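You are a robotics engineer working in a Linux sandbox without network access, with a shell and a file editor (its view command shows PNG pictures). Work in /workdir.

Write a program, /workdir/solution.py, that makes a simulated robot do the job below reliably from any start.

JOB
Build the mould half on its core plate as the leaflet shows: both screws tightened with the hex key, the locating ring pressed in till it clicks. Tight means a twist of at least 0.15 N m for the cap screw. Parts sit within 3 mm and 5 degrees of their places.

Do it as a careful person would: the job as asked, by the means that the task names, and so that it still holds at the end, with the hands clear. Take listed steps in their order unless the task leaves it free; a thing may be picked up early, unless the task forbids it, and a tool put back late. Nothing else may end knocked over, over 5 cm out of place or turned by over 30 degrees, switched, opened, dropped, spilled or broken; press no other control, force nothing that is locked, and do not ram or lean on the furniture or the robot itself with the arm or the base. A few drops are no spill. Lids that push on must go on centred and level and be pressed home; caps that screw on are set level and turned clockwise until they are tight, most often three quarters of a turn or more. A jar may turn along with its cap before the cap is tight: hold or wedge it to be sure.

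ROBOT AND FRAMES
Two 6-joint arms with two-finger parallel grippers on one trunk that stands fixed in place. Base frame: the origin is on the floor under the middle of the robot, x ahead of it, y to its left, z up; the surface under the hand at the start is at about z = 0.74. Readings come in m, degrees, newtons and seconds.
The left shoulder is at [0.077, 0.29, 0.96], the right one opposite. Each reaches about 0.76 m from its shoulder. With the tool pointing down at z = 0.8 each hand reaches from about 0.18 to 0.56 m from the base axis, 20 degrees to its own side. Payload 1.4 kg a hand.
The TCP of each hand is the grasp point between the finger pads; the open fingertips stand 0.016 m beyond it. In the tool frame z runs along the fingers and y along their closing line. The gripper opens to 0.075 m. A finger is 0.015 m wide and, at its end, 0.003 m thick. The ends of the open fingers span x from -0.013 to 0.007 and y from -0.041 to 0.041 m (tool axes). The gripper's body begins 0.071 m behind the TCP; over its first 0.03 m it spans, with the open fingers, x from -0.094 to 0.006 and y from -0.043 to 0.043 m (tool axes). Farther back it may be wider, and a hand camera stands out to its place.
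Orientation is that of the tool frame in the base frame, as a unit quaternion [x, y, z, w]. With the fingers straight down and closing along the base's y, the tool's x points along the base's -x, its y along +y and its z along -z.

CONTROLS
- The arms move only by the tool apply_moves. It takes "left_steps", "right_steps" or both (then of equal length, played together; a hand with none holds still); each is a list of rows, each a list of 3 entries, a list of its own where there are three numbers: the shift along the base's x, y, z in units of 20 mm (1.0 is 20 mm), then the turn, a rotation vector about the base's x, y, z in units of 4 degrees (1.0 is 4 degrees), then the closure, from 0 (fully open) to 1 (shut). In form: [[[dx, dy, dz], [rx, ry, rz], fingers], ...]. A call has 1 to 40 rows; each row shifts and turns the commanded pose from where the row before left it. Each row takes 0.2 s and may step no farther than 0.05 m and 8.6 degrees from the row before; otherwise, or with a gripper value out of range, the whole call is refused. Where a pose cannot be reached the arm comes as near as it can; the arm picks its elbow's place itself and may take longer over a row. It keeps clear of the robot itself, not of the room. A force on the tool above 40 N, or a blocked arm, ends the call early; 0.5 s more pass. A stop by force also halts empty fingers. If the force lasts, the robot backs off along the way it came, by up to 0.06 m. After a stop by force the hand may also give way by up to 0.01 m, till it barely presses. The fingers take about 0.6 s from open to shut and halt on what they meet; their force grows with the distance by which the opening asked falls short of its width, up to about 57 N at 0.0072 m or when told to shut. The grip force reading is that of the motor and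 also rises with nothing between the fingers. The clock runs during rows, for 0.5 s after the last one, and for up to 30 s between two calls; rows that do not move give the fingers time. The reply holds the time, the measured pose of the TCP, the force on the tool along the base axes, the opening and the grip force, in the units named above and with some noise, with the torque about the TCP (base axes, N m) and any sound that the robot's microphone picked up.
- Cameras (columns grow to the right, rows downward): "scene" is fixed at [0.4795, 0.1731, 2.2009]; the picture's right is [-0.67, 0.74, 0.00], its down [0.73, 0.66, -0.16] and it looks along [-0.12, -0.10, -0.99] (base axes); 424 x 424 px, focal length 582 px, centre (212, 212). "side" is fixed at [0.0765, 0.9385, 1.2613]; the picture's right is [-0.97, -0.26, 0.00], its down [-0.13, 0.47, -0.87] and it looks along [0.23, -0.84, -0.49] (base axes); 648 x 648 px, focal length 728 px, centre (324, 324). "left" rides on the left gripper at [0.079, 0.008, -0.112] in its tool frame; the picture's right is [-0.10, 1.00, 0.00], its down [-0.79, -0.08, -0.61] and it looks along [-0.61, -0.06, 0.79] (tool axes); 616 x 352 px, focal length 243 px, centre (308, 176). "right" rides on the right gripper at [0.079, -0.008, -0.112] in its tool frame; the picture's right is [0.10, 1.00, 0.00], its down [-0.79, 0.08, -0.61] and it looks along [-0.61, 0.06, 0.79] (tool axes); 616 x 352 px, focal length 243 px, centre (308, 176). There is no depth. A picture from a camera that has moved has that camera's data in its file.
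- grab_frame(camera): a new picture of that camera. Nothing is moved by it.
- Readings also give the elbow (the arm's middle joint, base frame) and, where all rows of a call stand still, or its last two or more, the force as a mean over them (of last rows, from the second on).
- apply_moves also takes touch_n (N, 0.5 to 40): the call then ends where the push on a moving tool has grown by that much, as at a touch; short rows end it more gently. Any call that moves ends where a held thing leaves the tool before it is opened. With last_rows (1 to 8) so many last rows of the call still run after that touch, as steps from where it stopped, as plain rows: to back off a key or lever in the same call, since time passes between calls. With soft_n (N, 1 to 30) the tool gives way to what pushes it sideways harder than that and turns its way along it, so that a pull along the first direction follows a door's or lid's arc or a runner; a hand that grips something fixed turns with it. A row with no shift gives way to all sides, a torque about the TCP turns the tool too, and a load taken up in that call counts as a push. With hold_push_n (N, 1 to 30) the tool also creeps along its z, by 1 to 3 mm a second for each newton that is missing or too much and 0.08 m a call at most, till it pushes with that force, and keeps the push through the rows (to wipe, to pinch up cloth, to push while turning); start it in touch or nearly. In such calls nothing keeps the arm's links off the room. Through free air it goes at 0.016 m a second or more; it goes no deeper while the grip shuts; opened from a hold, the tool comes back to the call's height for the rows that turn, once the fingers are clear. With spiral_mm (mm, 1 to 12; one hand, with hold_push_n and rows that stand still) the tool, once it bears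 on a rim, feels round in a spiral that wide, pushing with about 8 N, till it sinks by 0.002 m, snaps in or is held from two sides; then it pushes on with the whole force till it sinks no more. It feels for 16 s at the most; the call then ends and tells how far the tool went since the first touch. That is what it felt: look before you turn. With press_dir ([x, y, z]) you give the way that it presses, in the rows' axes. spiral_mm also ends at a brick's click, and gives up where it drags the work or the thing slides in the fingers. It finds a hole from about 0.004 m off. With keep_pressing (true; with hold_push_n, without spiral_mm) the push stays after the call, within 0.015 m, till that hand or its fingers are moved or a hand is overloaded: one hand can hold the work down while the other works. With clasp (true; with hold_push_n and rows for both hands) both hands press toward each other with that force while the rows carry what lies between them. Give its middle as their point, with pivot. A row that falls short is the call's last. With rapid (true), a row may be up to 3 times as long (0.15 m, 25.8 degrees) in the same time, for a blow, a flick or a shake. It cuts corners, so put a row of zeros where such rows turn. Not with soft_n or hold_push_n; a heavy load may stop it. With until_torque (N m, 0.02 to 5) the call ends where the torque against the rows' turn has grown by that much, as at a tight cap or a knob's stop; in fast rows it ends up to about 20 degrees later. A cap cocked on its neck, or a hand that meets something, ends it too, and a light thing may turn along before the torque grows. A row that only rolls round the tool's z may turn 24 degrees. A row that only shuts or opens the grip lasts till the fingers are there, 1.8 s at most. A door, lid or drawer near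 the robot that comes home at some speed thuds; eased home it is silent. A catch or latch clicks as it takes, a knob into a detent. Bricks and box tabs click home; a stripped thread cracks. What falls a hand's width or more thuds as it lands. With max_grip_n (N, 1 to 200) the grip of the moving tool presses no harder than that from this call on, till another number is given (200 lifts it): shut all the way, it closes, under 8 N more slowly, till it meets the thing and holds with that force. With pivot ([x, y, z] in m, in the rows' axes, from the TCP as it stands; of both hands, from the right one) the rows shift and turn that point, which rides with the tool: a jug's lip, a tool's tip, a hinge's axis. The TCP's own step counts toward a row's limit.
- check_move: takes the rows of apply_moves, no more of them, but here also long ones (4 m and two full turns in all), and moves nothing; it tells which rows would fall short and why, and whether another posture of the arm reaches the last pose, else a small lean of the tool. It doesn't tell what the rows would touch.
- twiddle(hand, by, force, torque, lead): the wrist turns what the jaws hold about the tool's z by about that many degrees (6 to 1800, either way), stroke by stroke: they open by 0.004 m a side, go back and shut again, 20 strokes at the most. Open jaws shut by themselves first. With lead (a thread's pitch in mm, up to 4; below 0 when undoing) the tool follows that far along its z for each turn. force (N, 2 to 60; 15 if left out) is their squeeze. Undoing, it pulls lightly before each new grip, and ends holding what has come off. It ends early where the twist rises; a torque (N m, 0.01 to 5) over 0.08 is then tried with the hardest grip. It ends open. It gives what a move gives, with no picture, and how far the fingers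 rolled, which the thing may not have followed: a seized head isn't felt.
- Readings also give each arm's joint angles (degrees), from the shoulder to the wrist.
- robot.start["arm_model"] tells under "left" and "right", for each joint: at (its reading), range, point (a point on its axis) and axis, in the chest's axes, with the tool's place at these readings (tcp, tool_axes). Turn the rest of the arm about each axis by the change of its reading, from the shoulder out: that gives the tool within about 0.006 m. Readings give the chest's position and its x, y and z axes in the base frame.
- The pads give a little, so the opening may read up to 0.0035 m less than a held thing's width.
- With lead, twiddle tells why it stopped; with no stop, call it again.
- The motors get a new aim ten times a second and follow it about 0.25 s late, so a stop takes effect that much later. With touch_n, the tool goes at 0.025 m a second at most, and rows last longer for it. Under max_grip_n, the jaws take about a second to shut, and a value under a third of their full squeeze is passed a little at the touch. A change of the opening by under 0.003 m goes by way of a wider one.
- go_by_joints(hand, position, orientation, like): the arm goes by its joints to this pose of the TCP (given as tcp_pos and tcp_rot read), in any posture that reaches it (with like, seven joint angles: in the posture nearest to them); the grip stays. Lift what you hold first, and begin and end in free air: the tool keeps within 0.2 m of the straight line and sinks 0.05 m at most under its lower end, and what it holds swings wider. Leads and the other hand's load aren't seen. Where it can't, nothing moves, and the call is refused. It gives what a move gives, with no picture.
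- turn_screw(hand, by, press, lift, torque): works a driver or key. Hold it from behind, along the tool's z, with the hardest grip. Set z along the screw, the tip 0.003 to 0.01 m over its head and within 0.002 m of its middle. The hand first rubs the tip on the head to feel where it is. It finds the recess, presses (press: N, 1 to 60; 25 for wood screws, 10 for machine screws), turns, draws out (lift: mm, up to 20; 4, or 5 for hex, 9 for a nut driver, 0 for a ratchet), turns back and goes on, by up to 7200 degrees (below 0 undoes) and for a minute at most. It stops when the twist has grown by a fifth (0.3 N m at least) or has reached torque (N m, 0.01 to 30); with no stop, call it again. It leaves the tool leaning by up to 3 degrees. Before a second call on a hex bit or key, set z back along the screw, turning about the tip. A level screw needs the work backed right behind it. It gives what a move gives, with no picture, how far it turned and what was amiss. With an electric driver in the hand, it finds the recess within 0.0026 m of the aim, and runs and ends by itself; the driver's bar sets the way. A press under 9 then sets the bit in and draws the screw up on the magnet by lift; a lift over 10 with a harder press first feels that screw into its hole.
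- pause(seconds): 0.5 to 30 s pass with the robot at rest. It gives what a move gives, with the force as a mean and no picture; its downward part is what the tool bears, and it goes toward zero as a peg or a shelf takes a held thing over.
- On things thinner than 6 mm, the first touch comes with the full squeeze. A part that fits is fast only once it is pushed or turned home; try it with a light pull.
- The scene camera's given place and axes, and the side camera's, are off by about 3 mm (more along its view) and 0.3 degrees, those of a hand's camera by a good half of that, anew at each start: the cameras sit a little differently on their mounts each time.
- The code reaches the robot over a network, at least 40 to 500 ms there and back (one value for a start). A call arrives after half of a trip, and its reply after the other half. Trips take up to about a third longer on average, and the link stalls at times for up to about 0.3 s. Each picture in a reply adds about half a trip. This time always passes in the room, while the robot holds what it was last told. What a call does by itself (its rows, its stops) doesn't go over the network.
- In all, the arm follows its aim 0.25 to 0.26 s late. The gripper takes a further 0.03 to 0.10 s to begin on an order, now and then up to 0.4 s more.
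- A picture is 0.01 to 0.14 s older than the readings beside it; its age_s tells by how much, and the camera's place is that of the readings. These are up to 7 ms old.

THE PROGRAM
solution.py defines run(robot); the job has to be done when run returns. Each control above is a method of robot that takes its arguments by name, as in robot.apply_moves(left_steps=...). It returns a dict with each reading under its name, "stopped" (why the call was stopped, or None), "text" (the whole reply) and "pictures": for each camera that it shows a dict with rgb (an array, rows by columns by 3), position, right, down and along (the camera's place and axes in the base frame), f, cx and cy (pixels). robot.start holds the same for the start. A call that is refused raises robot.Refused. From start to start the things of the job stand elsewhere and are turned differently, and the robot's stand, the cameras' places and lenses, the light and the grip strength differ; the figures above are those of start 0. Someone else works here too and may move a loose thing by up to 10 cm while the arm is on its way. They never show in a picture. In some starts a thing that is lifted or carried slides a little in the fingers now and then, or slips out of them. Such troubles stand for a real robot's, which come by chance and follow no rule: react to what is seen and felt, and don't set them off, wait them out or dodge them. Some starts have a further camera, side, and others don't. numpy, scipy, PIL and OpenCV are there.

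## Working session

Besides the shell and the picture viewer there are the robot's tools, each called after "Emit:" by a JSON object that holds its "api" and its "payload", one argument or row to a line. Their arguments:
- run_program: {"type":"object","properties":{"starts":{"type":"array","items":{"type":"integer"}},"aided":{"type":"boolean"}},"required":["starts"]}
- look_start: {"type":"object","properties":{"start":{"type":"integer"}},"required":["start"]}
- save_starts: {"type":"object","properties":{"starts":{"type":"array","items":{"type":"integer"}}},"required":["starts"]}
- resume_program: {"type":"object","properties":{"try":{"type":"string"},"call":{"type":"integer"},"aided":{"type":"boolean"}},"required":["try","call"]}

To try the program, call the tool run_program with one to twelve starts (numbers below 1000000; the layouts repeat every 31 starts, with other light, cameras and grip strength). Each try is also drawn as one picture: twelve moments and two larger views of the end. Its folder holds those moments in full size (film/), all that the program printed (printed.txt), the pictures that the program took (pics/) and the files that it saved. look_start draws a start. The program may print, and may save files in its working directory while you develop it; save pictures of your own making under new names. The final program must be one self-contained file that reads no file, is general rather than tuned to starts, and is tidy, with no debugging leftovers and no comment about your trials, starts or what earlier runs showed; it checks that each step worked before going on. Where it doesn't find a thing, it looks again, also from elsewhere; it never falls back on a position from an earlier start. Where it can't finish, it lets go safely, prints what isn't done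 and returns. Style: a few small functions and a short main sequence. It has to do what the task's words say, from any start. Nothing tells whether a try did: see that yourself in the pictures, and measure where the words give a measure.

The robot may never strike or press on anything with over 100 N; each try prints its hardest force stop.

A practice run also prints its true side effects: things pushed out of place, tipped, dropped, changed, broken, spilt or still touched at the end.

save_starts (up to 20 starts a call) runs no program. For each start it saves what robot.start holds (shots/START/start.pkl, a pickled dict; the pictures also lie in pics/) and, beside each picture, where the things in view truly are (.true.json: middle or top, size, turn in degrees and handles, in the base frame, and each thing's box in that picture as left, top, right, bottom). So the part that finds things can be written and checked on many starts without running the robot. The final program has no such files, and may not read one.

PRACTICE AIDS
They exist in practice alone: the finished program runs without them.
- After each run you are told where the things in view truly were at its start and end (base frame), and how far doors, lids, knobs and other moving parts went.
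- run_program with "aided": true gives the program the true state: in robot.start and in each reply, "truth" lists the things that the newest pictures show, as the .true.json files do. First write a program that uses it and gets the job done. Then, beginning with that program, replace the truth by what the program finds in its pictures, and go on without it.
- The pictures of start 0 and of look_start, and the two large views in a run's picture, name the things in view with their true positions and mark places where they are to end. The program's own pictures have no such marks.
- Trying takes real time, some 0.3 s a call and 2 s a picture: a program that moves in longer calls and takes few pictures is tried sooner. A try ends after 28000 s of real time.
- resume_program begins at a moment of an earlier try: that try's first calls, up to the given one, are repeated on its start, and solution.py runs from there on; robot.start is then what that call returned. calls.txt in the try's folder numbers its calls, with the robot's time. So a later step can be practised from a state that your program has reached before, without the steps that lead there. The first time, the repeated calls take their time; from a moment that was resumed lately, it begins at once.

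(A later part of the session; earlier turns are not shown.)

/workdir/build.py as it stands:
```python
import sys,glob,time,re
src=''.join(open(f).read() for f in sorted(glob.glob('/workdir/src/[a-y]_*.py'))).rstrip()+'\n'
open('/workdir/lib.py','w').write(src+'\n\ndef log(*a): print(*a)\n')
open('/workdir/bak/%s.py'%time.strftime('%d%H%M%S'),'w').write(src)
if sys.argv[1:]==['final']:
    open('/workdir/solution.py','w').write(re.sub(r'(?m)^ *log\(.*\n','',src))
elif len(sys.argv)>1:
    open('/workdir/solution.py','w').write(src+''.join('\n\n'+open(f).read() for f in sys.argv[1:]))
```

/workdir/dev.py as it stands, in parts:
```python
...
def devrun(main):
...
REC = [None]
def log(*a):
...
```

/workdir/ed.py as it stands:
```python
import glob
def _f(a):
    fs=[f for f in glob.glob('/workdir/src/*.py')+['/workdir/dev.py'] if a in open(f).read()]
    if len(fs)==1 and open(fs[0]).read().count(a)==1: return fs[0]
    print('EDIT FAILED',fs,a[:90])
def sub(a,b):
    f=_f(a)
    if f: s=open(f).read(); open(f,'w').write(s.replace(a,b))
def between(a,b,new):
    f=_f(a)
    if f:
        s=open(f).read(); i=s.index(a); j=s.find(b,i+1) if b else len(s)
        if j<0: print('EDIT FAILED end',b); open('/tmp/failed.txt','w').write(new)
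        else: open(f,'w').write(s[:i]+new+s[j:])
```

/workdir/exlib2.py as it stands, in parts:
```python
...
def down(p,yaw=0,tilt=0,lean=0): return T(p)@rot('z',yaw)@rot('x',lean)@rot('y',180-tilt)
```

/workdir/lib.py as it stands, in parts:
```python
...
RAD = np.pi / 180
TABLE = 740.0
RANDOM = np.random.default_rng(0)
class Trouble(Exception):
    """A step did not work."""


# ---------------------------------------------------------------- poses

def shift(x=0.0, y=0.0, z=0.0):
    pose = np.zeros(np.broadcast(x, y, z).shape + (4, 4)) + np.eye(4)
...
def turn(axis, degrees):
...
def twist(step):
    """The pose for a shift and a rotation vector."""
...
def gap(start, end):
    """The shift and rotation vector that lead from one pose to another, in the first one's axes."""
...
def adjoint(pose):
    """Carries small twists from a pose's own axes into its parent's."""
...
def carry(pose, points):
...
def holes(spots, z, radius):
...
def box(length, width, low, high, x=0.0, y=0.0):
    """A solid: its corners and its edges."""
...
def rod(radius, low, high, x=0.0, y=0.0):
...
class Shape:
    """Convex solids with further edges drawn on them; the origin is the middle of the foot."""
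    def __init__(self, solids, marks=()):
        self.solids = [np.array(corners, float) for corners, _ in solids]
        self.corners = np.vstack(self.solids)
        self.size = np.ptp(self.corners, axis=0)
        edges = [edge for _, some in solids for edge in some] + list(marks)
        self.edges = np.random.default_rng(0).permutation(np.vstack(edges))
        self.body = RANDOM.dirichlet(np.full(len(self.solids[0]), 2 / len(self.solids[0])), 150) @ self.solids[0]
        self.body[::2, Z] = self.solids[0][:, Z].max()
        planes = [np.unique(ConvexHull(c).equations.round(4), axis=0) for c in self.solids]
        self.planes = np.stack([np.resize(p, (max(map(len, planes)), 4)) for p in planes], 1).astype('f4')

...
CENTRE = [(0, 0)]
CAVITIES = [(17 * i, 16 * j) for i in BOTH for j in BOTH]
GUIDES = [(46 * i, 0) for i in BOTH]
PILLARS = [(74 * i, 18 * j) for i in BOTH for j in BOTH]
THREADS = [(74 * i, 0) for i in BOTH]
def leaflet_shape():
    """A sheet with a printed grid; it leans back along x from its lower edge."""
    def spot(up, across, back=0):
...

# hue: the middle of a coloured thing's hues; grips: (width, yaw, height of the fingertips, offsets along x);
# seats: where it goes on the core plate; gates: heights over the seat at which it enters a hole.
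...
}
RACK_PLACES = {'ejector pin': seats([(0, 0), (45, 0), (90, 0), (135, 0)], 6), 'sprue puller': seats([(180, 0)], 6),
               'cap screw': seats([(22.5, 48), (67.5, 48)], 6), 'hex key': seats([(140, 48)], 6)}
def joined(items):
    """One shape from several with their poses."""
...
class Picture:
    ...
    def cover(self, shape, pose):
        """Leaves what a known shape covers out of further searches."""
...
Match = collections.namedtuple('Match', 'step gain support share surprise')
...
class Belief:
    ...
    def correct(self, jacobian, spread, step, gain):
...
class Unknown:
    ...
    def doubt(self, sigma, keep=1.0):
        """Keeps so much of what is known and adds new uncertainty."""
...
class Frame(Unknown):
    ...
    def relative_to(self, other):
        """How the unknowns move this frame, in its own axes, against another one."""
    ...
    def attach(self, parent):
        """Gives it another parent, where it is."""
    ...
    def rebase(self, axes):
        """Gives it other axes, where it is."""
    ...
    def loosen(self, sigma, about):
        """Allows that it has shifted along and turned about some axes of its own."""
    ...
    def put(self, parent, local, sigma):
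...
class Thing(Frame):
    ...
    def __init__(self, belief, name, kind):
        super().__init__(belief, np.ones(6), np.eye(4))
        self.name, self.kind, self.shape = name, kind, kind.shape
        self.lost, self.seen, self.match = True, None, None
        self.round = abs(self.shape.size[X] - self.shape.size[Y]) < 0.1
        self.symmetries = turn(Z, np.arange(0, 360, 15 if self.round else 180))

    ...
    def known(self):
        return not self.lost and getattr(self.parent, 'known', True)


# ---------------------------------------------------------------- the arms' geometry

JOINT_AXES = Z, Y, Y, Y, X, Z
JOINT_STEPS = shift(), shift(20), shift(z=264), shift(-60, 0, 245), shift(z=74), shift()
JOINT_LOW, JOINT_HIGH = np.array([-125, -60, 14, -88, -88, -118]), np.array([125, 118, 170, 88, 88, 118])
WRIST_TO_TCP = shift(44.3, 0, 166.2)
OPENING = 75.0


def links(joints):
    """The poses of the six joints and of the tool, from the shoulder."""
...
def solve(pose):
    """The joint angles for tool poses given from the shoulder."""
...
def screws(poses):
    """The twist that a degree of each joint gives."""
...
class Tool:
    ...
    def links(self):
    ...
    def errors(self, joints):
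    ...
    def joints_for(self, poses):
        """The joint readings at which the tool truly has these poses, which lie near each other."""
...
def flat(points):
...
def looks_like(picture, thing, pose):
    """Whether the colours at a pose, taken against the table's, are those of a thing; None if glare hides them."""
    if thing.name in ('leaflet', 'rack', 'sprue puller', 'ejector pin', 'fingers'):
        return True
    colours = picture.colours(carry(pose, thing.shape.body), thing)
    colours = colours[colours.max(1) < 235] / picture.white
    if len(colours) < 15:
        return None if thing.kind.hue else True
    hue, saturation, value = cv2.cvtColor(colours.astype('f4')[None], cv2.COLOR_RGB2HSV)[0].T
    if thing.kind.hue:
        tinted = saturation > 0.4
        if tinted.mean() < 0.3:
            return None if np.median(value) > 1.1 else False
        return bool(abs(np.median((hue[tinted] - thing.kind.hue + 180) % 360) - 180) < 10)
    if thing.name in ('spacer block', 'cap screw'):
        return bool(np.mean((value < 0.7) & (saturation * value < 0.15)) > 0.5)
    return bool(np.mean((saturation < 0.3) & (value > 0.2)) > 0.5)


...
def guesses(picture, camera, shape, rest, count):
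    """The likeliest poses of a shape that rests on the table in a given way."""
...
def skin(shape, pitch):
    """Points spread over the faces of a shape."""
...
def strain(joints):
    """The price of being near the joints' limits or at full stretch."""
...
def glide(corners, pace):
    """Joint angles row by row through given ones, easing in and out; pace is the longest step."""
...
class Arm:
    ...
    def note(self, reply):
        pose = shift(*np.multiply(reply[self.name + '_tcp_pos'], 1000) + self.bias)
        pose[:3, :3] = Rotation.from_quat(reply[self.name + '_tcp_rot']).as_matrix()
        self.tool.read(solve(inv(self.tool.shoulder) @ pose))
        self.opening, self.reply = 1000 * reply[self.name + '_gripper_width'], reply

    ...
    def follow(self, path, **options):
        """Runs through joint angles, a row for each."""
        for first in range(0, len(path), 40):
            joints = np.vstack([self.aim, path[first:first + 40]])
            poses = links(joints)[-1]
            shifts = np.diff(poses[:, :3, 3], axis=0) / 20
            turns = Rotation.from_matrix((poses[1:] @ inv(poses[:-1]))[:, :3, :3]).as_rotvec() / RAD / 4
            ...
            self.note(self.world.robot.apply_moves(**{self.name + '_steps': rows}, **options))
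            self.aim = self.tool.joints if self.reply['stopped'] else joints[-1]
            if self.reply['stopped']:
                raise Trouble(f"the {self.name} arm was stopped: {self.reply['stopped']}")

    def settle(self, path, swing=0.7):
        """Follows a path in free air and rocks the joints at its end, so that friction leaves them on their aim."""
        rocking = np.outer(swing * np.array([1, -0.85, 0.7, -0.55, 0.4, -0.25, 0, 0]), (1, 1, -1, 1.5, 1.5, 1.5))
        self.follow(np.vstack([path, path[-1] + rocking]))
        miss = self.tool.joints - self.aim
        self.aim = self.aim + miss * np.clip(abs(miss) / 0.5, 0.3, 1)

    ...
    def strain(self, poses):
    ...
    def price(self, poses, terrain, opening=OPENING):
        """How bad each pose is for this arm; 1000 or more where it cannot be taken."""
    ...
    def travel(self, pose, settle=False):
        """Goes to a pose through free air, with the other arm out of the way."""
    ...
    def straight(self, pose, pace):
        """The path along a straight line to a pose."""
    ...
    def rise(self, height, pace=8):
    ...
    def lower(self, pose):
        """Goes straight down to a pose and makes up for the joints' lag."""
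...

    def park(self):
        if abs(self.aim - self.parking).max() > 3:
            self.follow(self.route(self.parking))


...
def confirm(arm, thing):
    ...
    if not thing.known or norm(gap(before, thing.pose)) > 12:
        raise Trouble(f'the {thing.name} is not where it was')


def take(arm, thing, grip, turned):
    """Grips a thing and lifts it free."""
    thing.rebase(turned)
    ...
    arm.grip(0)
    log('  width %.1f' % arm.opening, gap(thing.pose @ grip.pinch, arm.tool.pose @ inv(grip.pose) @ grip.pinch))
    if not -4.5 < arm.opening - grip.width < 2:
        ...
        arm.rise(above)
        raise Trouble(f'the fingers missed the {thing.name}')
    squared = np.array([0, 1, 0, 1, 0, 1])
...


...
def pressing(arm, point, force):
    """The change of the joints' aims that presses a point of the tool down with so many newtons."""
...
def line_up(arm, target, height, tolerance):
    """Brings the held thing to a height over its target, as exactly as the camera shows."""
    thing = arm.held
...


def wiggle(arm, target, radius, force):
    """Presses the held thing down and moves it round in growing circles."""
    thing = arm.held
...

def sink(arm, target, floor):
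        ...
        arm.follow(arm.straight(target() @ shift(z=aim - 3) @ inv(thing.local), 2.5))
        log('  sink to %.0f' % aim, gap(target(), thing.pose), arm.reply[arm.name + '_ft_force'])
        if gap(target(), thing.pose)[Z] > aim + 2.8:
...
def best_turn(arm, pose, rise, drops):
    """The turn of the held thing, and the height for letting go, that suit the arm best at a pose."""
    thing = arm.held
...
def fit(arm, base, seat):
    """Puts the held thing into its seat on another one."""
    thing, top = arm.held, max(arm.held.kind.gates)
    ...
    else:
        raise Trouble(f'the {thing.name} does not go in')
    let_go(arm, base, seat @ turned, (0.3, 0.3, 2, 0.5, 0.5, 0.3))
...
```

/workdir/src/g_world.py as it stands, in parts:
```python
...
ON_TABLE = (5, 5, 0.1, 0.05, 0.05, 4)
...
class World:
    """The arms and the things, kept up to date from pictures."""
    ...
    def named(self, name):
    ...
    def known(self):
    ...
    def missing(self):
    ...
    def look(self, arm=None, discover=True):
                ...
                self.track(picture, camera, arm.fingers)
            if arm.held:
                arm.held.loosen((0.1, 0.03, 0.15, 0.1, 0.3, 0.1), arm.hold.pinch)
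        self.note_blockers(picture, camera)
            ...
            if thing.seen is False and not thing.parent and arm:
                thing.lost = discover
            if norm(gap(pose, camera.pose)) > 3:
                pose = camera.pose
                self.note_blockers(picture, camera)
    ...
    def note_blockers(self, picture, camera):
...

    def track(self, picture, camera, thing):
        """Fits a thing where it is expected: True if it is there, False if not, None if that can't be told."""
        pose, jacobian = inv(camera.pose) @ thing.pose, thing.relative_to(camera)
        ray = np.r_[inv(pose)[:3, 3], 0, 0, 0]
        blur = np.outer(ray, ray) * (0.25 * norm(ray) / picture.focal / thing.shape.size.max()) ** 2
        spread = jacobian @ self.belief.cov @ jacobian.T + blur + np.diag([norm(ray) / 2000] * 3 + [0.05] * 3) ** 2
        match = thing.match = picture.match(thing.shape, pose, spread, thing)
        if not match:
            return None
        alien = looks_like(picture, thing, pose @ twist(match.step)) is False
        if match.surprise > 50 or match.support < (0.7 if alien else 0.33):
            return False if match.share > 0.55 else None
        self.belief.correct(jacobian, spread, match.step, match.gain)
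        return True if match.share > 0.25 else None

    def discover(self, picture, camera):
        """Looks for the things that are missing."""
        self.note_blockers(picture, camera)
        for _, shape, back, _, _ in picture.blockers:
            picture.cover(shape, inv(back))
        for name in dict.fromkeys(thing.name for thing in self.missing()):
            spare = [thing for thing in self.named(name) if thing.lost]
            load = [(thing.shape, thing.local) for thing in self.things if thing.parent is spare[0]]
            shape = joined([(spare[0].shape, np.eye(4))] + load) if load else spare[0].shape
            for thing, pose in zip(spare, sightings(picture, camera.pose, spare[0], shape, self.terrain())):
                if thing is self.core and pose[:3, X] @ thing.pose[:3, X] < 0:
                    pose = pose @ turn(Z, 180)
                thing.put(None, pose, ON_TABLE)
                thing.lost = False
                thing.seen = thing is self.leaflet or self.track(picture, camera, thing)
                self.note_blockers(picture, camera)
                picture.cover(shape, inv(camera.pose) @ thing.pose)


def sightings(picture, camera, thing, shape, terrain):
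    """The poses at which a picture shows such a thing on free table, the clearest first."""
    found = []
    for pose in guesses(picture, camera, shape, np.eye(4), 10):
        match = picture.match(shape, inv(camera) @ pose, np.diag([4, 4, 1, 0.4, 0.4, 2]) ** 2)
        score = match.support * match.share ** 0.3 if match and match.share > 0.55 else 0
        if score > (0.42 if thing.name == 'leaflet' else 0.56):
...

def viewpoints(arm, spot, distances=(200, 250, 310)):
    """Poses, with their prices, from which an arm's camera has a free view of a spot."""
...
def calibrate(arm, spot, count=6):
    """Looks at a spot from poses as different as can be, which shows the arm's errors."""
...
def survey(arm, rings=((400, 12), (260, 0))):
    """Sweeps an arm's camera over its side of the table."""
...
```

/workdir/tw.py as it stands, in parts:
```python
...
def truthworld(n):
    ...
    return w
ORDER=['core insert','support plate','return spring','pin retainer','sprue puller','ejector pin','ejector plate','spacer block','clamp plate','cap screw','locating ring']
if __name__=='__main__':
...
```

View /workdir/v/a.png

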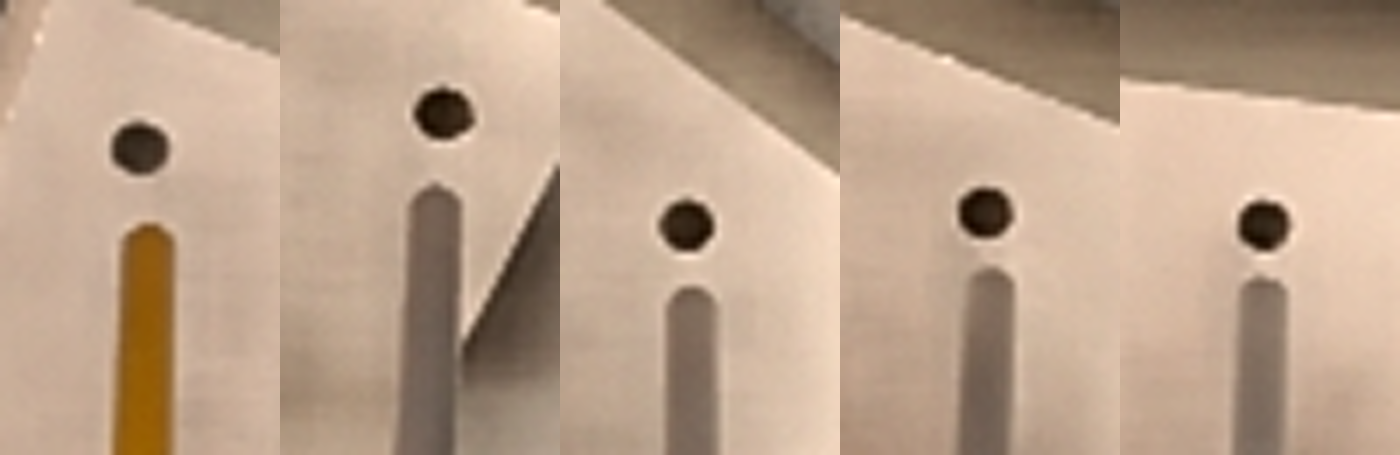

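```bash
cd /workdir && python - <<'EOF'
from ed import *
sub("        self.size = np.ptp(self.corners, axis=0)\n","        self.size, self.top = np.ptp(self.corners, axis=0), self.corners[:, Z].max()\n")
between("# hue: the middle of","RACK_PLACES =",'''# hue: the middle of a coloured thing's hues; seats: where it goes on the core plate; gates: the heights over
# its seat at which it enters its first and its last hole; falls: how it may lie after a fall.
Kind = collections.namedtuple('Kind', 'shape hue pinches seats gates falls', defaults=(None, (), (), (), ()))
# Where the fingers may take a thing: its width there, the height of their tips, the tool's yaw and tilts.
STEEP, SIDEWAYS = (0, -12, 10, 20, 30, 38, 45, 52, 58), (70, 85, 100)
Pinch = collections.namedtuple('Pinch', 'width height yaw offsets tilts', defaults=(0, (0,), STEEP + SIDEWAYS))


def seats(spots, z):
    return [shift(x, y, z) for x, y in spots]


def plate(length, height, marks, hue, level, gate):
    pinch = Pinch(56, 1.2, 0, (0, 12, -12, 25, -25, 40, -40), STEEP)
    return Kind(Shape([box(length, 56, 0, height)], marks), hue, [pinch], seats(CENTRE, level), (gate, gate))


def bolt(head, shank, neck, top, hue, places, gates):
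    lying = turn(Y, 90 - (head - shank) / neck / RAD)
    return Kind(Shape([rod(head, neck, top), rod(shank, 2, neck)]), hue, [Pinch(12, top - 11, 0, (0, -2))],
                places, gates, [lying])


KINDS = {
    'leaflet': Kind(leaflet_shape()),
    'core plate': Kind(Shape([box(180, 90, 0, 24)] + [rod(3.9, 24, 83.5, *s) for s in GUIDES]
                             + [rod(3.9, 24, 93.5, *s) for s in PILLARS],
                             holes(CAVITIES, 24, 11.2) + holes(CENTRE, 24, 3) + holes(THREADS, 24, 3.6))),
    'rack': Kind(Shape([box(210, 80, 0, 36, 90, 24)])),
    'clamp plate': plate(180, 12, holes(PILLARS + THREADS, 12, 4.6) + holes(CENTRE, 12, 19.1), None, 86, 8),
    'pin retainer': plate(116, 12, holes(GUIDES, 12, 4) + holes(CAVITIES + CENTRE, 12, 6.2), 2, 60, 24),
    'ejector plate': plate(116, 9, holes(GUIDES, 9, 4.1), 222, 72, 12),
    'support plate': plate(116, 10, holes(GUIDES, 10, 4) + holes(CAVITIES + CENTRE, 10, 3.15), None, 24, 60),
    'spacer block': Kind(Shape([box(24, 56, 0, 62)], holes([(0, -18), (0, 0), (0, 18)], 62, 4.1)), None,
                         [Pinch(56, 44), Pinch(24, 48, 90)], seats(THREADS, 24), (70, 70), [turn(Y, 90), turn(X, 90)]),
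    'locating ring': Kind(Shape([rod(18, 0, 11)], holes(CENTRE, 11, 8.4)), 42, [Pinch(36, 3)], seats(CENTRE, 93), (5, 5)),
    'core insert': Kind(Shape([rod(10.8, 15.3, 22.6), rod(8.6, 0, 15.3)], holes(CENTRE, 22.6, 3.8)), 22,
                        [Pinch(22, 13), Pinch(18, -2, 0, (0,), (120, 130, 140, 160, 180))], seats(CAVITIES, 1), (23, 15.5),
                        [turn(Y, 82), turn(Y, 180)]),
    'return spring': Kind(Shape([rod(9.6, 0, 26)], holes(CENTRE, 26, 4.6) + holes(CENTRE, 0, 4.6)), 45,
                          [Pinch(19, 10)], seats(GUIDES, 34), (50, 50), [turn(Y, 90)]),
    'sprue puller': bolt(5.7, 2.85, 51, 57, 44, seats(CENTRE, 15), (57, 19)),
    'ejector pin': bolt(5.6, 2.85, 63, 69, None, seats(CAVITIES, 3), (69, 21)),
    'cap screw': bolt(6, 3.55, 81.6, 88.8, None, seats(THREADS, 22), (76, 64)),
    'hex key': Kind(Shape([box(68, 14, 72, 87), rod(3, 1, 72)]), 18, [Pinch(15, 69), Pinch(68, 73, 90, (0, -2))],
                    (), (30, 30), [turn(X, 87)]),
}
''')
sub("    if thing.name in ('leaflet', 'rack', 'sprue puller', 'ejector pin', 'fingers'):","    if thing.name in ('leaflet', 'rack', 'fingers'):")
sub("""        self.lost, self.seen, self.match = True, None, None
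""","""        self.lost, self.fallen, self.fitted = True, False, False
        self.seen = self.match = self.jolt = None
""")
sub("""        return not self.lost and getattr(self.parent, 'known', True)
""","""        return not self.lost and getattr(self.parent, 'known', True)

    @property
    def upright(self):
        return self.pose[Z, Z] > 0.9

    def rests(self):
        \"\"\"The ways in which it may lie on a level at the origin.\"\"\"
        poses = [np.eye(4), *(self.kind.falls if self.fallen else ())]
        return [shift(z=-carry(pose, self.shape.corners)[:, Z].min()) @ pose for pose in poses[self.name in RACK_PLACES:]]
""")
between("    def track(self, picture","def viewpoints(",'''    def track(self, picture, camera, thing):
        """Fits a thing where it is expected: True if it is there, False if not, None if that can't be told."""
        pose, jacobian = inv(camera.pose) @ thing.pose, thing.relative_to(camera)
        ray = np.r_[inv(pose)[:3, 3], 0, 0, 0]
        blur = np.outer(ray, ray) * (0.25 * norm(ray) / picture.focal / thing.shape.size.max()) ** 2
        spread = jacobian @ self.belief.cov @ jacobian.T + blur + np.diag([norm(ray) / 2000] * 3 + [0.05] * 3) ** 2
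        match = picture.match(thing.shape, pose, spread, thing)
        if thing.jolt is not None:
            jolted = picture.match(thing.shape, pose, spread + np.diag(np.square(thing.jolt)), thing)
            if jolted and jolted.support > max(0.45, match.support + 0.1 if match else 0) and jolted.share > 0.3:
                log('  jolt', thing.name, jolted.step, match and match.support, jolted.support)
                match, spread = jolted, spread + np.diag(np.square(thing.jolt))
                thing.doubt(thing.jolt)
        thing.match = match
        if not match:
            return None
        alien = looks_like(picture, thing, pose @ twist(match.step)) is False
        if match.surprise > 50 or match.support < (0.7 if alien else 0.33):
            return False if match.share > 0.55 else None
        self.belief.correct(jacobian, spread, match.step, match.gain)
        return True if match.share > 0.15 else None

    def discover(self, picture, camera):
        """Looks for the things that are missing."""
        self.note_blockers(picture, camera)
        for _, shape, back, _, _ in picture.blockers:
            picture.cover(shape, inv(back))
        for name in dict.fromkeys(thing.name for thing in self.missing()):
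            spare = sorted((thing for thing in self.named(name) if thing.lost), key=lambda thing: not thing.fallen)
            load = [(thing.shape, thing.local) for thing in self.things if thing.parent is spare[0] and not thing.lost]
            shape = joined([(spare[0].shape, np.eye(4))] + load) if load else spare[0].shape
            for thing, pose in zip(spare, sightings(picture, camera.pose, spare[0], shape, self.terrain())):
                if thing is self.core and pose[:3, X] @ thing.pose[:3, X] < 0:
                    pose = pose @ turn(Z, 180)
                thing.put(None, pose, abs(np.kron(np.eye(2), pose[:3, :3].T)) @ ON_TABLE)
                thing.lost, thing.fallen = False, not thing.upright
                thing.seen = thing is self.leaflet or self.track(picture, camera, thing)
                log('  found', thing.name, pose[:3, 3], pose[:3, Z], thing.match and np.array(thing.match[2:]))
                self.note_blockers(picture, camera)
                picture.cover(shape, inv(camera.pose) @ thing.pose)


def sightings(picture, camera, thing, shape, terrain):
    """The poses at which a picture shows such a thing on free table, the clearest first."""
    found = []
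    for rest in thing.rests():
        spread = adjoint(inv(rest)) @ np.diag([4, 4, 1, 0.4, 0.4, 2 + 2 * thing.fallen]) ** 2 @ adjoint(inv(rest)).T
        for pose in guesses(picture, camera, shape, rest, 10):
            match = picture.match(shape, inv(camera) @ pose, spread)
            score = match.support * match.share ** 0.3 if match and match.share > 0.55 else 0
            if score > (0.42 if thing.name == 'leaflet' else 0.56):
                pose = pose @ inv(rest) @ twist(adjoint(rest) @ match.step * (1, 1, 0, 0, 0, 1)) @ rest
                taken = np.mean(terrain.height(carry(pose, shape.body)) > TABLE)
                if looks_like(picture, thing, inv(camera) @ pose) and taken < 0.3:
                    found.append((score, pose))
    poses = [pose for _, pose in sorted(found, key=lambda item: -item[0])]
    middles = [carry(pose, shape.corners).mean(0) for pose in poses]
    return [pose for i, pose in enumerate(poses) if all(norm(middles[i] - m) > 0.9 * shape.size[Y] for m in middles[:i])]


''')
sub("""                thing.lost = discover
""","""                thing.lost = discover
                log('  LOST', thing.name, np.array(thing.match[2:])) if discover else 0
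""")
sub("""            self.aim = self.tool.joints if self.reply['stopped'] else joints[-1]
            if self.reply['stopped']:
                raise Trouble(f"the {self.name} arm was stopped: {self.reply['stopped']}")
""","""            self.aim = self.tool.joints if self.reply['stopped'] else joints[-1]
            log('  HEARD', self.reply['heard']) if 'heard' in self.reply else 0
            if self.held and (self.opening < self.hold.width - 7 or 'left the tool' in self.reply['text']):
                thing, self.held = self.held, None
                thing.attach(None)
                thing.lost = thing.fallen = True
                raise Trouble(f'the {thing.name} slipped out of the fingers')
            if self.reply['stopped']:
                raise Stopped(f"the {self.name} arm was {self.reply['stopped']}")
""")
sub('''    """A step did not work."""
''','''    """A step did not work."""


class Stopped(Trouble):
    """A move ended early."""
''')
sub("""    def park(self):
""","""    def pressing(self, joints, point, force):
        \"\"\"The aim at which the soft joints, held at these angles, press a point down with so many newtons.\"\"\"
        twists = adjoint(shift(*-point)) @ screws(self.tool.base.pose @ np.array(links(joints + self.tool.errors(joints))))
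        return joints - force * twists[Z] / RAD / 1000 / self.STIFFNESS

    def park(self):
""")
sub("""            if arm.held:
                arm.held.loosen((0.1, 0.03, 0.15, 0.1, 0.3, 0.1), arm.hold.pinch)""","""            if arm.held:
                arm.held.loosen((0.05, 0.03, 0.15, 0.1, 0.25, 0.1), arm.hold.pinch)""")
EOF
cat >> src/g_world.py <<'EOF'

def peer(world, spot):
    """Looks at a spot from near by with the nearer arm's camera, each time from elsewhere."""
    arm = min(world.arms, key=lambda arm: norm(arm.tool.shoulder[:3, 3] - spot))
    poses, prices = viewpoints(arm, spot)
    if len(poses):
        arm.travel(poses[np.argmin(prices + poses[:, Z, 3] / 30 + RANDOM.uniform(0, 3, len(poses)))])
        world.look(arm)


def search(world, found, spot=None):
    """Looks near a spot, from above and all over the table, until found() holds."""
    def from_above():
        for arm in world.arms:
            arm.park()
        world.look()
    near = [] if spot is None else [functools.partial(peer, world, np.r_[spot[:2] + aside, TABLE])
                                    for aside in ((0, 0), (0, 0), (70, 70), (-70, 70), (-70, -70), (70, -70))]
    sweeps = [functools.partial(survey, arm, rings) for rings in (((400, 12), (260, 0)), ((480, 30), (330, 0), (190, -5)))
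              for arm in world.arms]
    for attempt in near[:2] + [from_above] + near[2:] + sweeps:
        if not found():
            attempt()

EOF
cat > src/h_plan.py <<'EOF'

# ---------------------------------------------------------------- choosing grips

Grip = collections.namedtuple('Grip', 'pinch pose width opening price')
DROPS = np.array([0, 2, 5, 8, 10.5, 13, 18])
REGRIP = 7


def grips(thing):
    """The ways to hold a thing; pinch lies upright between the fingertips, pose is the tool's."""
    found = []
    for number, (width, height, yaw, offsets, tilts) in enumerate(thing.kind.pinches):
        for x, tilt in itertools.product(offsets, tilts):
            pinch = turn(Z, yaw) @ shift(x, 0, height + 6)
            if tilt in STEEP or not thing.upright:
                found.append(Grip(pinch, pinch @ turn(Y, 180 - tilt) @ shift(z=-10), width,
                                  min(OPENING, width + (14 if thing.round else 20)), number + abs(x) / 4 + 3 * (width > 60)))
    return found


def access(arm, terrain, poses, grip, rise, drops=DROPS[:1]):
    """The prices of holding a thing at poses and above them, for each height at which it is let go."""
    tools = poses @ grip.pose
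    leaning = (np.arccos(np.clip(-tools[:, Z, Z], -1, 1)) / RAD / 35) ** 2 + 1000 * (abs(tools[:, Z, Y]) > 0.2)
    return (arm.price(shift(z=drops) @ tools[:, None], terrain, grip.opening) + 0.3 * drops
            + (arm.strain(shift(z=rise) @ tools) + leaning + grip.price / 2)[:, None])


def headroom(thing):
    """How far a thing has to rise to come free."""
    return thing.kind.gates[0] + 15 if thing.parent else 20


def seating(thing, seat):
    """The price, for an arm and a grip, of putting a thing into a seat."""
    return lambda arm, grip, terrain: access(arm, terrain, seat @ thing.symmetries, grip, thing.kind.gates[0] + 15, DROPS).min()


def plan(world, thing, use):
    """An arm, a grip and a turn of the thing that suit its use, and a stop for a new grip if it needs one."""
    terrain, ways = world.terrain(thing), list(itertools.product(world.arms, grips(thing)))

    def prices(pose, rise):
        return np.array([access(arm, terrain, pose @ thing.symmetries, grip, rise)[:, 0] for arm, grip in ways])
    taking = prices(thing.pose, headroom(thing))
    using = np.array([use(arm, grip, terrain) for arm, grip in ways])
    stops, onward = [None], using[None]
    if (taking.min(1) + using).min() > using.min() + REGRIP + 3:
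        stops += free_stops(world, thing, terrain)
        there = np.array([prices(stop, 20).min(1) for stop in stops[1:]]).reshape(-1, len(ways))
        for _ in range(3):
            onward = np.vstack([using, there + REGRIP + (there + onward.min(0)).min(1, keepdims=True)])
    totals = taking.min(1) + onward
    if totals.min() >= 1000:
        raise Trouble(f'no arm can bring the {thing.name} to its place')
    stop, way = np.unravel_index(totals.argmin(), totals.shape)
    log('plan', thing.name, ways[way][0].name, 'tilt %.0f x %.0f w %d' % (np.degrees(np.arctan2(-ways[way][1].pose[2, 0], -ways[way][1].pose[2, 2])), ways[way][1].pinch[0, 3], ways[way][1].width), 'price %.1f take %.1f use %.1f' % (totals.min(), taking[way].min(), using.min()), 'RELAY %s' % stops[stop][:3, 3] if stop else '')
    return *ways[way], thing.symmetries[taking[way].argmin()], stops[stop]


def free_stops(world, thing, terrain, count=16):
    """Poses on free table, amid the places where things have stood, in which a thing can be set down."""
    stops, shoulders = [], np.array([flat(arm.tool.shoulder[:3, 3]) for arm in world.arms])
    first, second = (shoulders[abs(shoulders - flat(t.pose[:3, 3])).argmin()] for t in (thing, world.core))
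    for rest in thing.rests():
        corners = carry(rest, thing.shape.corners)
        spots = RANDOM.dirichlet(np.full(len(world.spots), 0.15), 1500) @ world.spots
        poses = shift(spots.real, spots.imag, TABLE) @ turn(Z, RANDOM.uniform(0, 360, len(spots)))
        ground = skin(Shape([box(*np.ptp(corners, axis=0)[:2] + 50, 0, 1, *corners.mean(0)[:2])]), 12)
        free = (terrain.height(carry(poses, ground)) == TABLE).all(1)
        awkward = np.maximum(abs(abs(spots - first) - 430), abs(abs(spots - second) - 430))
        order = np.argsort(awkward + RANDOM.uniform(0, 2000, len(spots)) * (awkward > 110) + RANDOM.uniform(0, 4000, len(spots)))
        stops += list(poses[order[free[order]][:count]] @ rest)
    return stops

EOF
cat > src/i_handle.py <<'EOF'

# ---------------------------------------------------------------- taking and setting down

def confirm(arm, thing, grip):
    """Looks whether a thing is still where it was, with room for the fingers."""
    before = thing.pose
    thing.jolt = None if thing.parent else abs(np.kron(np.eye(2), before[:3, :3].T)) @ ON_TABLE
    arm.world.look(arm)
    thing.jolt = None
    log('  confirm', thing.seen, thing.match and np.array(thing.match[2:]), gap(before, thing.pose)) if not thing.seen or thing.match.support < .6 or norm(gap(before, thing.pose)[:3]) > 1 else 0
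    if not thing.known or norm(gap(before, thing.pose)) > 12:
        raise Trouble(f'the {thing.name} is not where it was')
    if arm.price((shift(z=2) @ thing.pose @ grip.pose)[None], arm.world.terrain(thing), grip.opening - 4)[0] >= 1000:
        raise Trouble(f'there is no room to take the {thing.name}')


def take(arm, thing, grip, turned):
    """Grips a thing and lifts it free."""
    thing.rebase(turned)
    above = carry(thing.pose, thing.shape.corners)[:, Z].max() - (thing.pose @ grip.pinch)[Z, 3] + 14
    arm.closure = 1 - grip.opening / OPENING
    arm.travel(shift(z=above + 35) @ thing.pose @ grip.pose)
    confirm(arm, thing, grip)
    for _ in range(3):
        arm.settle(arm.straight(shift(z=above) @ thing.pose @ grip.pose, 12))
        confirm(arm, thing, grip)
        if norm((arm.tool.pose - thing.pose @ grip.pose)[:2, 3]) < 1.8:
            break
    arm.lower(thing.pose @ grip.pose)
    arm.grip(0)
    log('  width %.1f' % arm.opening, gap(thing.pose @ grip.pinch, arm.tool.pose @ inv(grip.pose) @ grip.pinch))
    if not -4.5 < arm.opening - grip.width < 2:
        arm.grip(grip.opening)
        arm.rise(above)
        raise Trouble(f'the fingers missed the {thing.name}')
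    lift = headroom(thing)
    note_grip(arm, thing, grip)
    arm.rise(lift + 12)
    check_hold(arm)


def note_grip(arm, thing, grip):
    """From now on the thing rides with the tool; the jaws have centred and squared it."""
    squared = np.array([0, 1, 0, 1, 0, 1])
    thing.attach(arm.tool)
    thing.rebase(grip.pinch)
    thing.local = thing.local @ twist(gap(thing.local, inv(grip.pose) @ grip.pinch) * squared)
    thing.doubt((0.4, 0.4, 0.3, 0.8, 1.2, 0.6), keep=1 - squared)
    thing.rebase(inv(grip.pinch))
    arm.held, arm.hold = thing, grip


def check_hold(arm):
    """Looks how the held thing sits in the fingers: it may have slid."""
    thing, before = arm.held, arm.held.local
    thing.jolt = np.r_[0.3 + 5 * abs(thing.pose[Z, :3]), 0.3, 0.3, 0.2]
    arm.world.look(arm)
    if not thing.seen:
        thing.loosen((2.5, 0.2, 2.5, 0.5, 10, 0.5), arm.hold.pinch)
        arm.world.look(arm)
    thing.jolt = None
    log('  hold', thing.seen, thing.match and np.array(thing.match[2:]), gap(before, thing.local)) if not thing.seen or thing.match.support < .55 or norm(gap(before, thing.local)) > .9 else 0


def line_up(arm, target, height, tolerance=0.8):
    """Brings the held thing to a height over its target, as exactly as the camera shows."""
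    thing = arm.held
    for attempt in range(5):
        pose = shift(z=height) @ target() @ inv(thing.local)
        if norm((pose - arm.tool.pose)[:2, 3]) > 25:
            arm.travel(shift(z=20) @ pose, settle=True)
        else:
            arm.settle(arm.straight(pose, 10))
        check_hold(arm)
        miss = gap(shift(z=height) @ target(), thing.pose)
        aside = norm(miss[:2]) + abs(miss[5]) * RAD * thing.shape.size[X] / 3
        if aside < tolerance * (1 + attempt / 4) and abs(miss[Z]) < 4:
            break
    log('  line', attempt, miss)


def wiggle(arm, target, radius, force):
    """Presses the held thing down and moves it round in growing circles."""
    thing = arm.held
    foot = target() @ shift(z=gap(target(), thing.pose)[Z] - 1)
    phase = np.arange(24) * 0.9
    size = radius * np.minimum(np.linspace(0.2, 1.15, 24), np.linspace(8, 0, 24))
    swings = np.c_[np.cos(phase), np.sin(phase), 0 * phase, 0.2 * np.cos(0.6 * phase), 0.2 * np.sin(0.6 * phase),
                   0.4 * np.sin(1.45 * phase)]
    path = arm.tool.joints_for(foot @ twist(swings * size[:, None]) @ inv(thing.local))
    arm.follow([arm.pressing(joints, foot[:3, 3], force) for joints in path])


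def sink(arm, target, gate, floor, slack):
    """Lowers the held thing through a gate to a floor, or nearly so, working it in where it catches."""
    def height():
        return gap(target(), arm.held.pose)[Z]
    stuck = 0
    while height() > floor + (slack if stuck else 2):
        if stuck > 3:
            return False
        before = height()
        aim = max(gate - 5 if before > gate - 2 else before - 30, floor - 1)
        arm.follow(arm.straight(target() @ shift(z=aim - 3) @ inv(arm.held.local), 2.5 if before > gate - 2 else 4))
        log('  sink to %.0f' % aim, gap(target(), arm.held.pose))
        if height() > aim + (2.8 if aim > gate - 9 or aim < floor else 5):
            wiggle(arm, target, 2.5 + 1.5 * stuck, 1.5 + 0.3 * stuck)
            log('  wiggled', gap(target(), arm.held.pose))
        stuck = stuck + 1 if height() > before - 1.5 else 0
    return True


def let_go(arm, parent, local, sigma, jolt=None):
    """Opens the fingers, rises, and looks at the thing where it should now be."""
    thing, arm.held = arm.held, None
    arm.follow([arm.tool.joints])
    thing.put(parent, local, sigma)
    arm.grip(arm.hold.opening)
    arm.rise(55, 10)
    thing.jolt = jolt
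    arm.world.look(arm)
    thing.jolt = None
    log('  left', thing.seen, thing.match and np.array(thing.match[2:]), gap(local, thing.local))


def best_turn(arm, pose, rise, drops):
    """The turn of the held thing, and the height for letting go, that suit the arm best at a pose."""
    thing = arm.held
    slid = shift(z=max(0, (inv(thing.local) - arm.hold.pose)[Z, 3]) * thing.upright)
    prices = access(arm, arm.world.terrain(), slid @ pose @ thing.symmetries, arm.hold, rise, drops)
    turned, drop = np.unravel_index(prices.argmin(), prices.shape)
    log('  PRICE', prices.min()) if prices.min() > 100 else 0
    return thing.symmetries[turned], drops[drop]


def set_down(arm, stop):
    """Puts the held thing on the table."""
    thing, stop = arm.held, stop @ best_turn(arm, stop, 20, DROPS[:1])[0]
    arm.travel(shift(z=40) @ stop @ inv(thing.local), settle=True)
    line_up(arm, lambda: stop, 10, 4)
    arm.lower(shift(z=-0.5) @ stop @ inv(thing.local))
    let_go(arm, None, stop, abs(np.kron(np.eye(2), stop[:3, :3].T)) @ ON_TABLE)


def fit(arm, base, seat):
    """Puts the held thing into its seat on another one."""
    thing, (first, last) = arm.held, arm.held.kind.gates

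    def target():
        if not base.known:
            raise Trouble(f'the {base.name} is not where it was')
        return base.pose @ seat @ turned
    for _ in range(3):
        turned, _ = best_turn(arm, base.pose @ seat, first + 15, DROPS)
        line_up(arm, target, first + 7)
        drop = best_turn(arm, base.pose @ seat, first + 15, DROPS)[1]
        if sink(arm, target, first, drop, np.clip(last - 3 - drop, 2.5, 8)):
            return let_go(arm, base, seat @ turned, (0.3, 0.3, 1, 0.5, 0.5, 0.3), (0.3, 0.3, 6, 1.5, 1.5, 0))
        arm.rise(first + 16 - gap(target(), thing.pose)[Z], 4)
    raise Trouble(f'the {thing.name} does not go in')


def press(world, thing, forces):
    """Presses on a thing's top with the fingertips, harder and harder; True if it clicks."""
    opening = {'locating ring': 21, 'return spring': 11}.get(thing.name, 0 if thing.round else 20)
    top, terrain = thing.pose @ shift(z=thing.shape.top), world.terrain(thing)
    poses = (top @ shift(z=5) @ thing.symmetries[:, None] @ turn(Y, 180 - np.array(STEEP)) @ shift(z=-10)).reshape(-1, 4, 4)
    prices = np.array([arm.price(shift(z=2) @ poses, terrain, opening) + 5 * poses[:, Z, Z]
                       + norm(arm.tool.shoulder - top) / 100 for arm in world.arms])
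    arm, pose = world.arms[prices.min(1).argmin()], poses[prices.min(0).argmin()]
    arm.closure = 1 - opening / OPENING
    arm.travel(shift(z=35) @ pose)
    for _ in range(2):
        world.look(arm)
        arm.settle(arm.straight(shift(z=9) @ pose, 10))
    arm.lower(shift(z=-2) @ pose)
    touching, clicked = arm.tool.joints, False
    log('  touch', gap(pose, arm.tool.pose))
    for force in forces:
        if not clicked:
            arm.follow(np.linspace(arm.aim, arm.pressing(touching, top[:3, 3], force), 6)[1:])
            clicked = 'click' in arm.reply.get('heard', '')
            log('  press', force, (arm.tool.pose - pose)[:3, 3], gap(pose, arm.tool.pose)[3:], arm.reply[arm.name + '_ft_force'])
    arm.follow(glide([arm.aim, touching], 10))
    arm.rise(45)
    return clicked

EOF
cat > src/j_screw.py <<'EOF'

# ---------------------------------------------------------------- turning the screws

SOCKET = 4.0
TIGHT = 0.4


def stroke(arm, grip, terrain, screw):
    """The yaw at which the key should enter a screw, how far the arm can then turn it, and the price."""
    yaws = np.arange(360, 0, -5)
    poses = shift(*(screw.pose @ shift(z=screw.shape.top - SOCKET))[:3, 3]) @ turn(Z, yaws)
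    prices = np.tile(access(arm, terrain, poses, grip, 12)[:, 0], 2)
    options = []
    for span in (195, 135, 75):
        worst = np.lib.stride_tricks.sliding_window_view(prices, span // 5 + 1)[:len(yaws)].max(1)
        options.append((worst.min() + 1500 / span, yaws[worst.argmin()], span))
    return min(options)


def turn_key(arm, screw, start, span):
    """Sets the key into a screw, turns it clockwise and draws it out; True if the screw is tight."""
    key = arm.held

    def target():
        return shift(*(screw.pose @ shift(z=screw.shape.top - SOCKET))[:3, 3]) @ turn(Z, start)

    def sweep(angles, force, **options):
        foot = target() @ shift(z=-1)
        arm.follow([arm.pressing(arm.tool.joints_for(foot @ turn(Z, -angle) @ inv(key.local)), foot[:3, 3], force)
                    for angle in angles], **options)
        log('  turned', angles[-1], gap(target(), key.pose), arm.reply[arm.name + '_ft_force'], arm.reply[arm.name + '_moment'])
    screw.doubt((0.1, 0.1, 0.5, 0.1, 0.1, 0))
    line_up(arm, target, SOCKET + 6, 0.6)
    log('  screw at', screw.local[:3, 3], screw.seen, screw.match and np.array(screw.match[2:]))
    arm.follow(arm.straight(target() @ shift(z=-3) @ inv(key.local), 2.5))
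    log('  down', gap(target(), key.pose))
    wiggle(arm, target, 2.5, 1.5)
    log('  wiggled', gap(target(), key.pose))
    tight = False
    try:
        for first in range(0, span, 30):
            sweep(np.arange(first + 5, min(first + 30, span) + 1, 5), 2.5, until_torque=TIGHT)
    except Stopped as stop:
        log('  STOP', stop, gap(target(), key.pose), arm.reply[arm.name + '_ft_force'], arm.reply[arm.name + '_moment'])
        tight = True
    end = (30 - gap(target(), key.pose)[5]) % 360 - 30
    sweep([end - 2, end - 4], 0)
    arm.rise(SOCKET + 14, 5)
    hover = target() @ shift(z=SOCKET + 12)
    arm.follow(glide([arm.aim] + [arm.tool.joints_for(hover @ turn(Z, -angle) @ inv(key.local))
                                  for angle in np.linspace(end - 4, 0, 12)], 30))
    return tight


def tighten(world, screw):
    """Turns a screw with the hex key, stroke by stroke, till it is tight."""
    key = world.named('hex key')[0]
    arm = fetch(world, [key], lambda arm, grip, terrain: stroke(arm, grip, terrain, screw)[0])
    _, start, span = stroke(arm, arm.hold, world.terrain(), screw)
    log('stroke', _, start, span)
    for _ in range(10):
        if turn_key(arm, screw, start, span):
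            break
    fit(arm, world.rack, RACK_PLACES['hex key'][0])

EOF
cat > src/k_main.py <<'EOF'

# ---------------------------------------------------------------- the job

STACK = ('core insert', 'support plate', 'return spring', 'pin retainer', 'sprue puller', 'ejector pin',
         'ejector plate', 'spacer block', 'clamp plate', 'cap screw')


def get_bearings(world):
    """Finds the things and learns the arms' errors."""
    world.look()
    for arm in world.arms:
        arm.park()
    world.look()
    for arm in world.arms:
        large = [t for t in world.known() if t.shape.size[X] > 100 and t is not world.leaflet]
        if large:
            mark = min(large, key=lambda t: norm((t.pose - arm.tool.shoulder)[:2, 3]) - 250 * (t is world.core))
            calibrate(arm, carry(mark.pose, mark.shape.solids[0]).mean(0))
        survey(arm)
    search(world, lambda: all(thing.known for thing in world.things[1:]))
    world.spots = np.array([flat(t.pose[:3, 3]) for t in world.known() if t is not world.leaflet])


def fetch(world, things, use):
    """Takes one of some equal things in a grip that suits its use, setting it down on the way if need be."""
    for _ in range(6):
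        for wanted in (world.core, things[0].parent or things[0], *things):
            search(world, lambda: wanted.known, wanted.pose[:3, 3])
        thing = next((thing for thing in things if thing.known), None)
        if not thing or not world.core.known:
            break
        arm, grip, turned, stop = plan(world, thing, use)
        take(arm, thing, grip, turned)
        if stop is None:
            return arm
        set_down(arm, stop)
    raise Trouble(f'the {things[0].name} cannot be found or taken')


def install(world, name, seat):
    """Puts one part into its seat on the core plate and sees that it sits there."""
    spare = sorted((thing for thing in world.named(name) if not thing.fitted), key=lambda t: t.parent is not world.core)
    arm = fetch(world, spare, lambda *way: seating(spare[0], world.core.pose @ seat)(*way))
    thing = arm.held
    fit(arm, world.core, seat)
    thing.fitted = True


def press_ring(world):
    if not press(world, world.named('locating ring')[0], (4, 8, 12, 16, 20, 24, 28, 32)):
        raise Trouble('the locating ring does not click')


def free_hands(world):
    """Raises the hands and puts down what they hold."""
    for arm in world.arms:
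        if arm.tool.pose[Z, 3] < TABLE + 190:
            arm.rise(40)
        if arm.held:
            thing, terrain = arm.held, world.terrain()
            thing.fallen = True
            stops = free_stops(world, thing, terrain)
            set_down(arm, min(stops, key=lambda stop: access(arm, terrain, stop @ thing.symmetries, arm.hold, 20).min()
                              - 20 * stop[Z, Z]))


def persist(world, step, *arguments):
    """Tries a step several times; True once it has worked."""
    for attempt in range(6):
        try:
            if attempt:
                free_hands(world)
            step(world, *arguments)
            return True
        except (Trouble, world.robot.Refused) as trouble:
            log('TROUBLE')
            print(trouble)
    return False


def run(robot):
    world = World(robot)
    steps = [('finding the parts', get_bearings)]
    steps += [(f'fitting the {name}', install, name, seat) for name in STACK for seat in KINDS[name].seats]
    steps += [('tightening a cap screw', tighten, screw) for screw in world.named('cap screw')]
    steps += [('fitting the locating ring', install, 'locating ring', KINDS['locating ring'].seats[0]),
              ('pressing the locating ring in', press_ring)]
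    while steps and persist(world, *steps[0][1:]):
        steps.pop(0)
    persist(world, free_hands)
    print('Not done: ' + ', '.join(step[0] for step in steps) if steps else 'The mould half is built.')
EOF
cat > x_main.py <<'EOF'
def save_state(w, step):
    U = w.belief.unknowns; ref = lambda p: None if p is None else ('tool', [a.tool for a in w.arms].index(p)) if isinstance(p, Tool) else ('u', U.index(p))
    d = dict(step=step, cov=w.belief.cov, spots=w.spots, arms=[{k: getattr(a, k) for k in ('aim', 'closure', 'bias')} | dict(held=ref(a.held), hold=a.hold and tuple(a.hold)) for a in w.arms],
             U=[{k: (ref(v) if k == 'parent' else v) for k, v in vars(u).items() if k in ('value', 'local', 'parent', 'lost', 'fallen', 'fitted')} for u in U])
    pickle.dump(d, open('state_%02d_%d.pkl' % (step, REC[0].n), 'wb'))
def load_state(w, d):
    U = w.belief.unknowns; de = lambda r: r and (w.arms[r[1]].tool if r[0] == 'tool' else U[r[1]])
    w.belief.cov, w.spots = d['cov'], d['spots']
    for u, s in zip(U, d['U']): vars(u).update({k: (de(v) if k == 'parent' else v) for k, v in s.items()})
    for a, s in zip(w.arms, d['arms']): vars(a).update(s); a.held = de(a.held); a.hold = a.hold and Grip(*a.hold)
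STATE = None
_persist = persist; STEP = [0]
def persist(w, *a):
    STEP[0] += 1
    if STATE and STEP[0] <= STATE['step']:
        if STEP[0] == 1: load_state(w, STATE)
        return True
    log('=== STEP', STEP[0], a[0].__name__, a[1] if len(a) > 1 and isinstance(a[1], str) else '', 't=%.0f' % max(x.reply['time'] for x in w.arms))
    ok = _persist(w, *a); save_state(w, STEP[0]); return ok
run = devrun(run)
EOF
cat > smoke.py <<'EOF'
"""kinematic smoke test: perfect arm, no pictures"""
from tw import *
import traceback
class Refused(Exception): pass
class Kin:
    Refused=Refused
    def __init__(s,w):
        s.w=w; s.start=w.robot.start; s.o=dict(s.start); s.P={a.name:a.tool.shoulder@links(a.aim)[-1] for a in w.arms}; s.t=s.n=s.pics=s.turns=0; s.worst=0; s.low=9999
    def apply_moves(s,**kw):
        s.n+=1; s.o['stopped']=None; s.o['text']=''; s.o['heard']='click'
        for a in s.w.arms:
            rows=kw.get(a.name+'_steps')
            if rows:
                assert len(rows)<=40; P=s.P[a.name]; s.t+=.5+.2*len(rows)
                for d,r,c in rows:
                    if norm(d)*20>50 or norm(r)*4>8.6: raise Refused('row too long %.0f %.1f %s'%(norm(d)*20,norm(r)*4,[f.name for f in traceback.extract_stack()[-5:-1]]))
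                    P[:3,3]+=np.multiply(d,20); P[:3,:3]=Rotation.from_rotvec(np.multiply(r,4*RAD)).as_matrix()@P[:3,:3]
                    q=solve(inv(a.tool.shoulder)@P); over=np.maximum(JOINT_LOW+(0,0,2,0,0,0)-q,q-JOINT_HIGH)
                    if over.max()>s.worst: s.worst=over.max(); s.where=(over.argmax(),[f.name for f in traceback.extract_stack()[-6:-2]])
                s.o[a.name+'_tcp_pos']=P[:3,3]/1e3; s.o[a.name+'_tcp_rot']=Rotation.from_matrix(P[:3,:3]).as_quat()
                s.o[a.name+'_gripper_width']=(G[0].width-1 if c==1 else (1-c)*75)/1e3
        if 'until_torque' in kw:
            s.turns+=1
            if s.turns%8>5: s.o['stopped']='torque'; s.o['left_moment']=s.o['right_moment']=[0,0,.5]
            else: s.o['left_moment']=s.o['right_moment']=[0,0,0]
        s.o['time']=s.t
        return dict(s.o)
G=[None]; _take=lib.take
def take(arm,thing,grip,*a): G[0]=grip; return _take(arm,thing,grip,*a)
lib.take=take; L=[]; lib.log=lambda *a:L.append(a)
for n in map(int,sys.argv[1:]) if sys.argv[1:] else range(31):
    w=truthworld(n); w.spots=np.array(w.spots); L.clear()
    for t in w.missing():
        if t is not w.leaflet: t.put(None,free_stops(w,t,w.terrain())[0],np.ones(6)); t.lost=False
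    w.robot=r=Kin(w)
    def look(arm=None,*a,**k):
        r.pics+=1
        for t in w.things: t.seen=True; t.match=Match(np.zeros(6),None,1,1,0)
    w.look=look; lib.World=lambda r:w; t0=time.time()
    print(n,end=' '); run(r)
    print('   calls',r.n,'pics',r.pics,'t %.0f cpu %.0f'%(r.t,time.time()-t0),'relays',sum('RELAY' in str(l[-1]) for l in L),[l[3] for l in L if l[0]=='stroke'],[l for l in L if l[0] in('  route','  PRICE')][:3],r.worst>1 and (round(r.worst),r.where),flush=True)
EOF
python build.py; python smoke.py 4 13 6 26 29
```

```text
4 The mould half is built.
   calls 324 pics 152 t 832 cpu 6 relays 0 [195, 75] [] False
13 The mould half is built.
   calls 331 pics 153 t 837 cpu 4 relays 0 [135, 195] [] False
6 no arm can bring the ejector plate to its place
no arm can bring the ejector plate to its place
no arm can bring the ejector plate to its place
no arm can bring the ejector plate to its place
no arm can bring the ejector plate to its place
no arm can bring the ejector plate to its place
Not done: fitting the ejector plate, fitting the spacer block, fitting the spacer block, fitting the clamp plate, fitting the cap screw, fitting the cap screw, tightening a cap screw, tightening a cap screw, fitting the locating ring, pressing the locating ring in
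   calls 194 pics 97 t 482 cpu 8 relays 1 [] [] False
26 no arm can bring the ejector plate to its place
no arm can bring the ejector plate to its place
no arm can bring the ejector plate to its place
no arm can bring the ejector plate to its place
no arm can bring the ejector plate to its place
no arm can bring the ejector plate to its place
Not done: fitting the ejector plate, fitting the spacer block, fitting the spacer block, fitting the clamp plate, fitting the cap screw, fitting the cap screw, tightening a cap screw, tightening a cap screw, fitting the locating ring, pressing the locating ring in
   calls 179 pics 92 t 438 cpu 7 relays 0 [] [] False
29 no arm can bring the support plate to its place
no arm can bring the support plate to its place
no arm can bring the support plate to its place
no arm can bring the support plate to its place
no arm can bring the support plate to its place
no arm can bring the support plate to its place
Not done: fitting the support plate, fitting the return spring, fitting the return spring, fitting the pin retainer, fitting the sprue puller, fitting the ejector pin, fitting the ejector pin, fitting the ejector pin, fitting the ejector pin, fitting the ejector plate, fitting the spacer block, fitting the spacer block, fitting the clamp plate, fitting the cap screw, fitting the cap screw, tightening a cap screw, tightening a cap screw, fitting the locating ring, pressing the locating ring in
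   calls 62 pics 38 t 168 cpu 2 relays 0 [] [] (2, (2, ['run', 'persist', 'free_hands', 'rise']))
```

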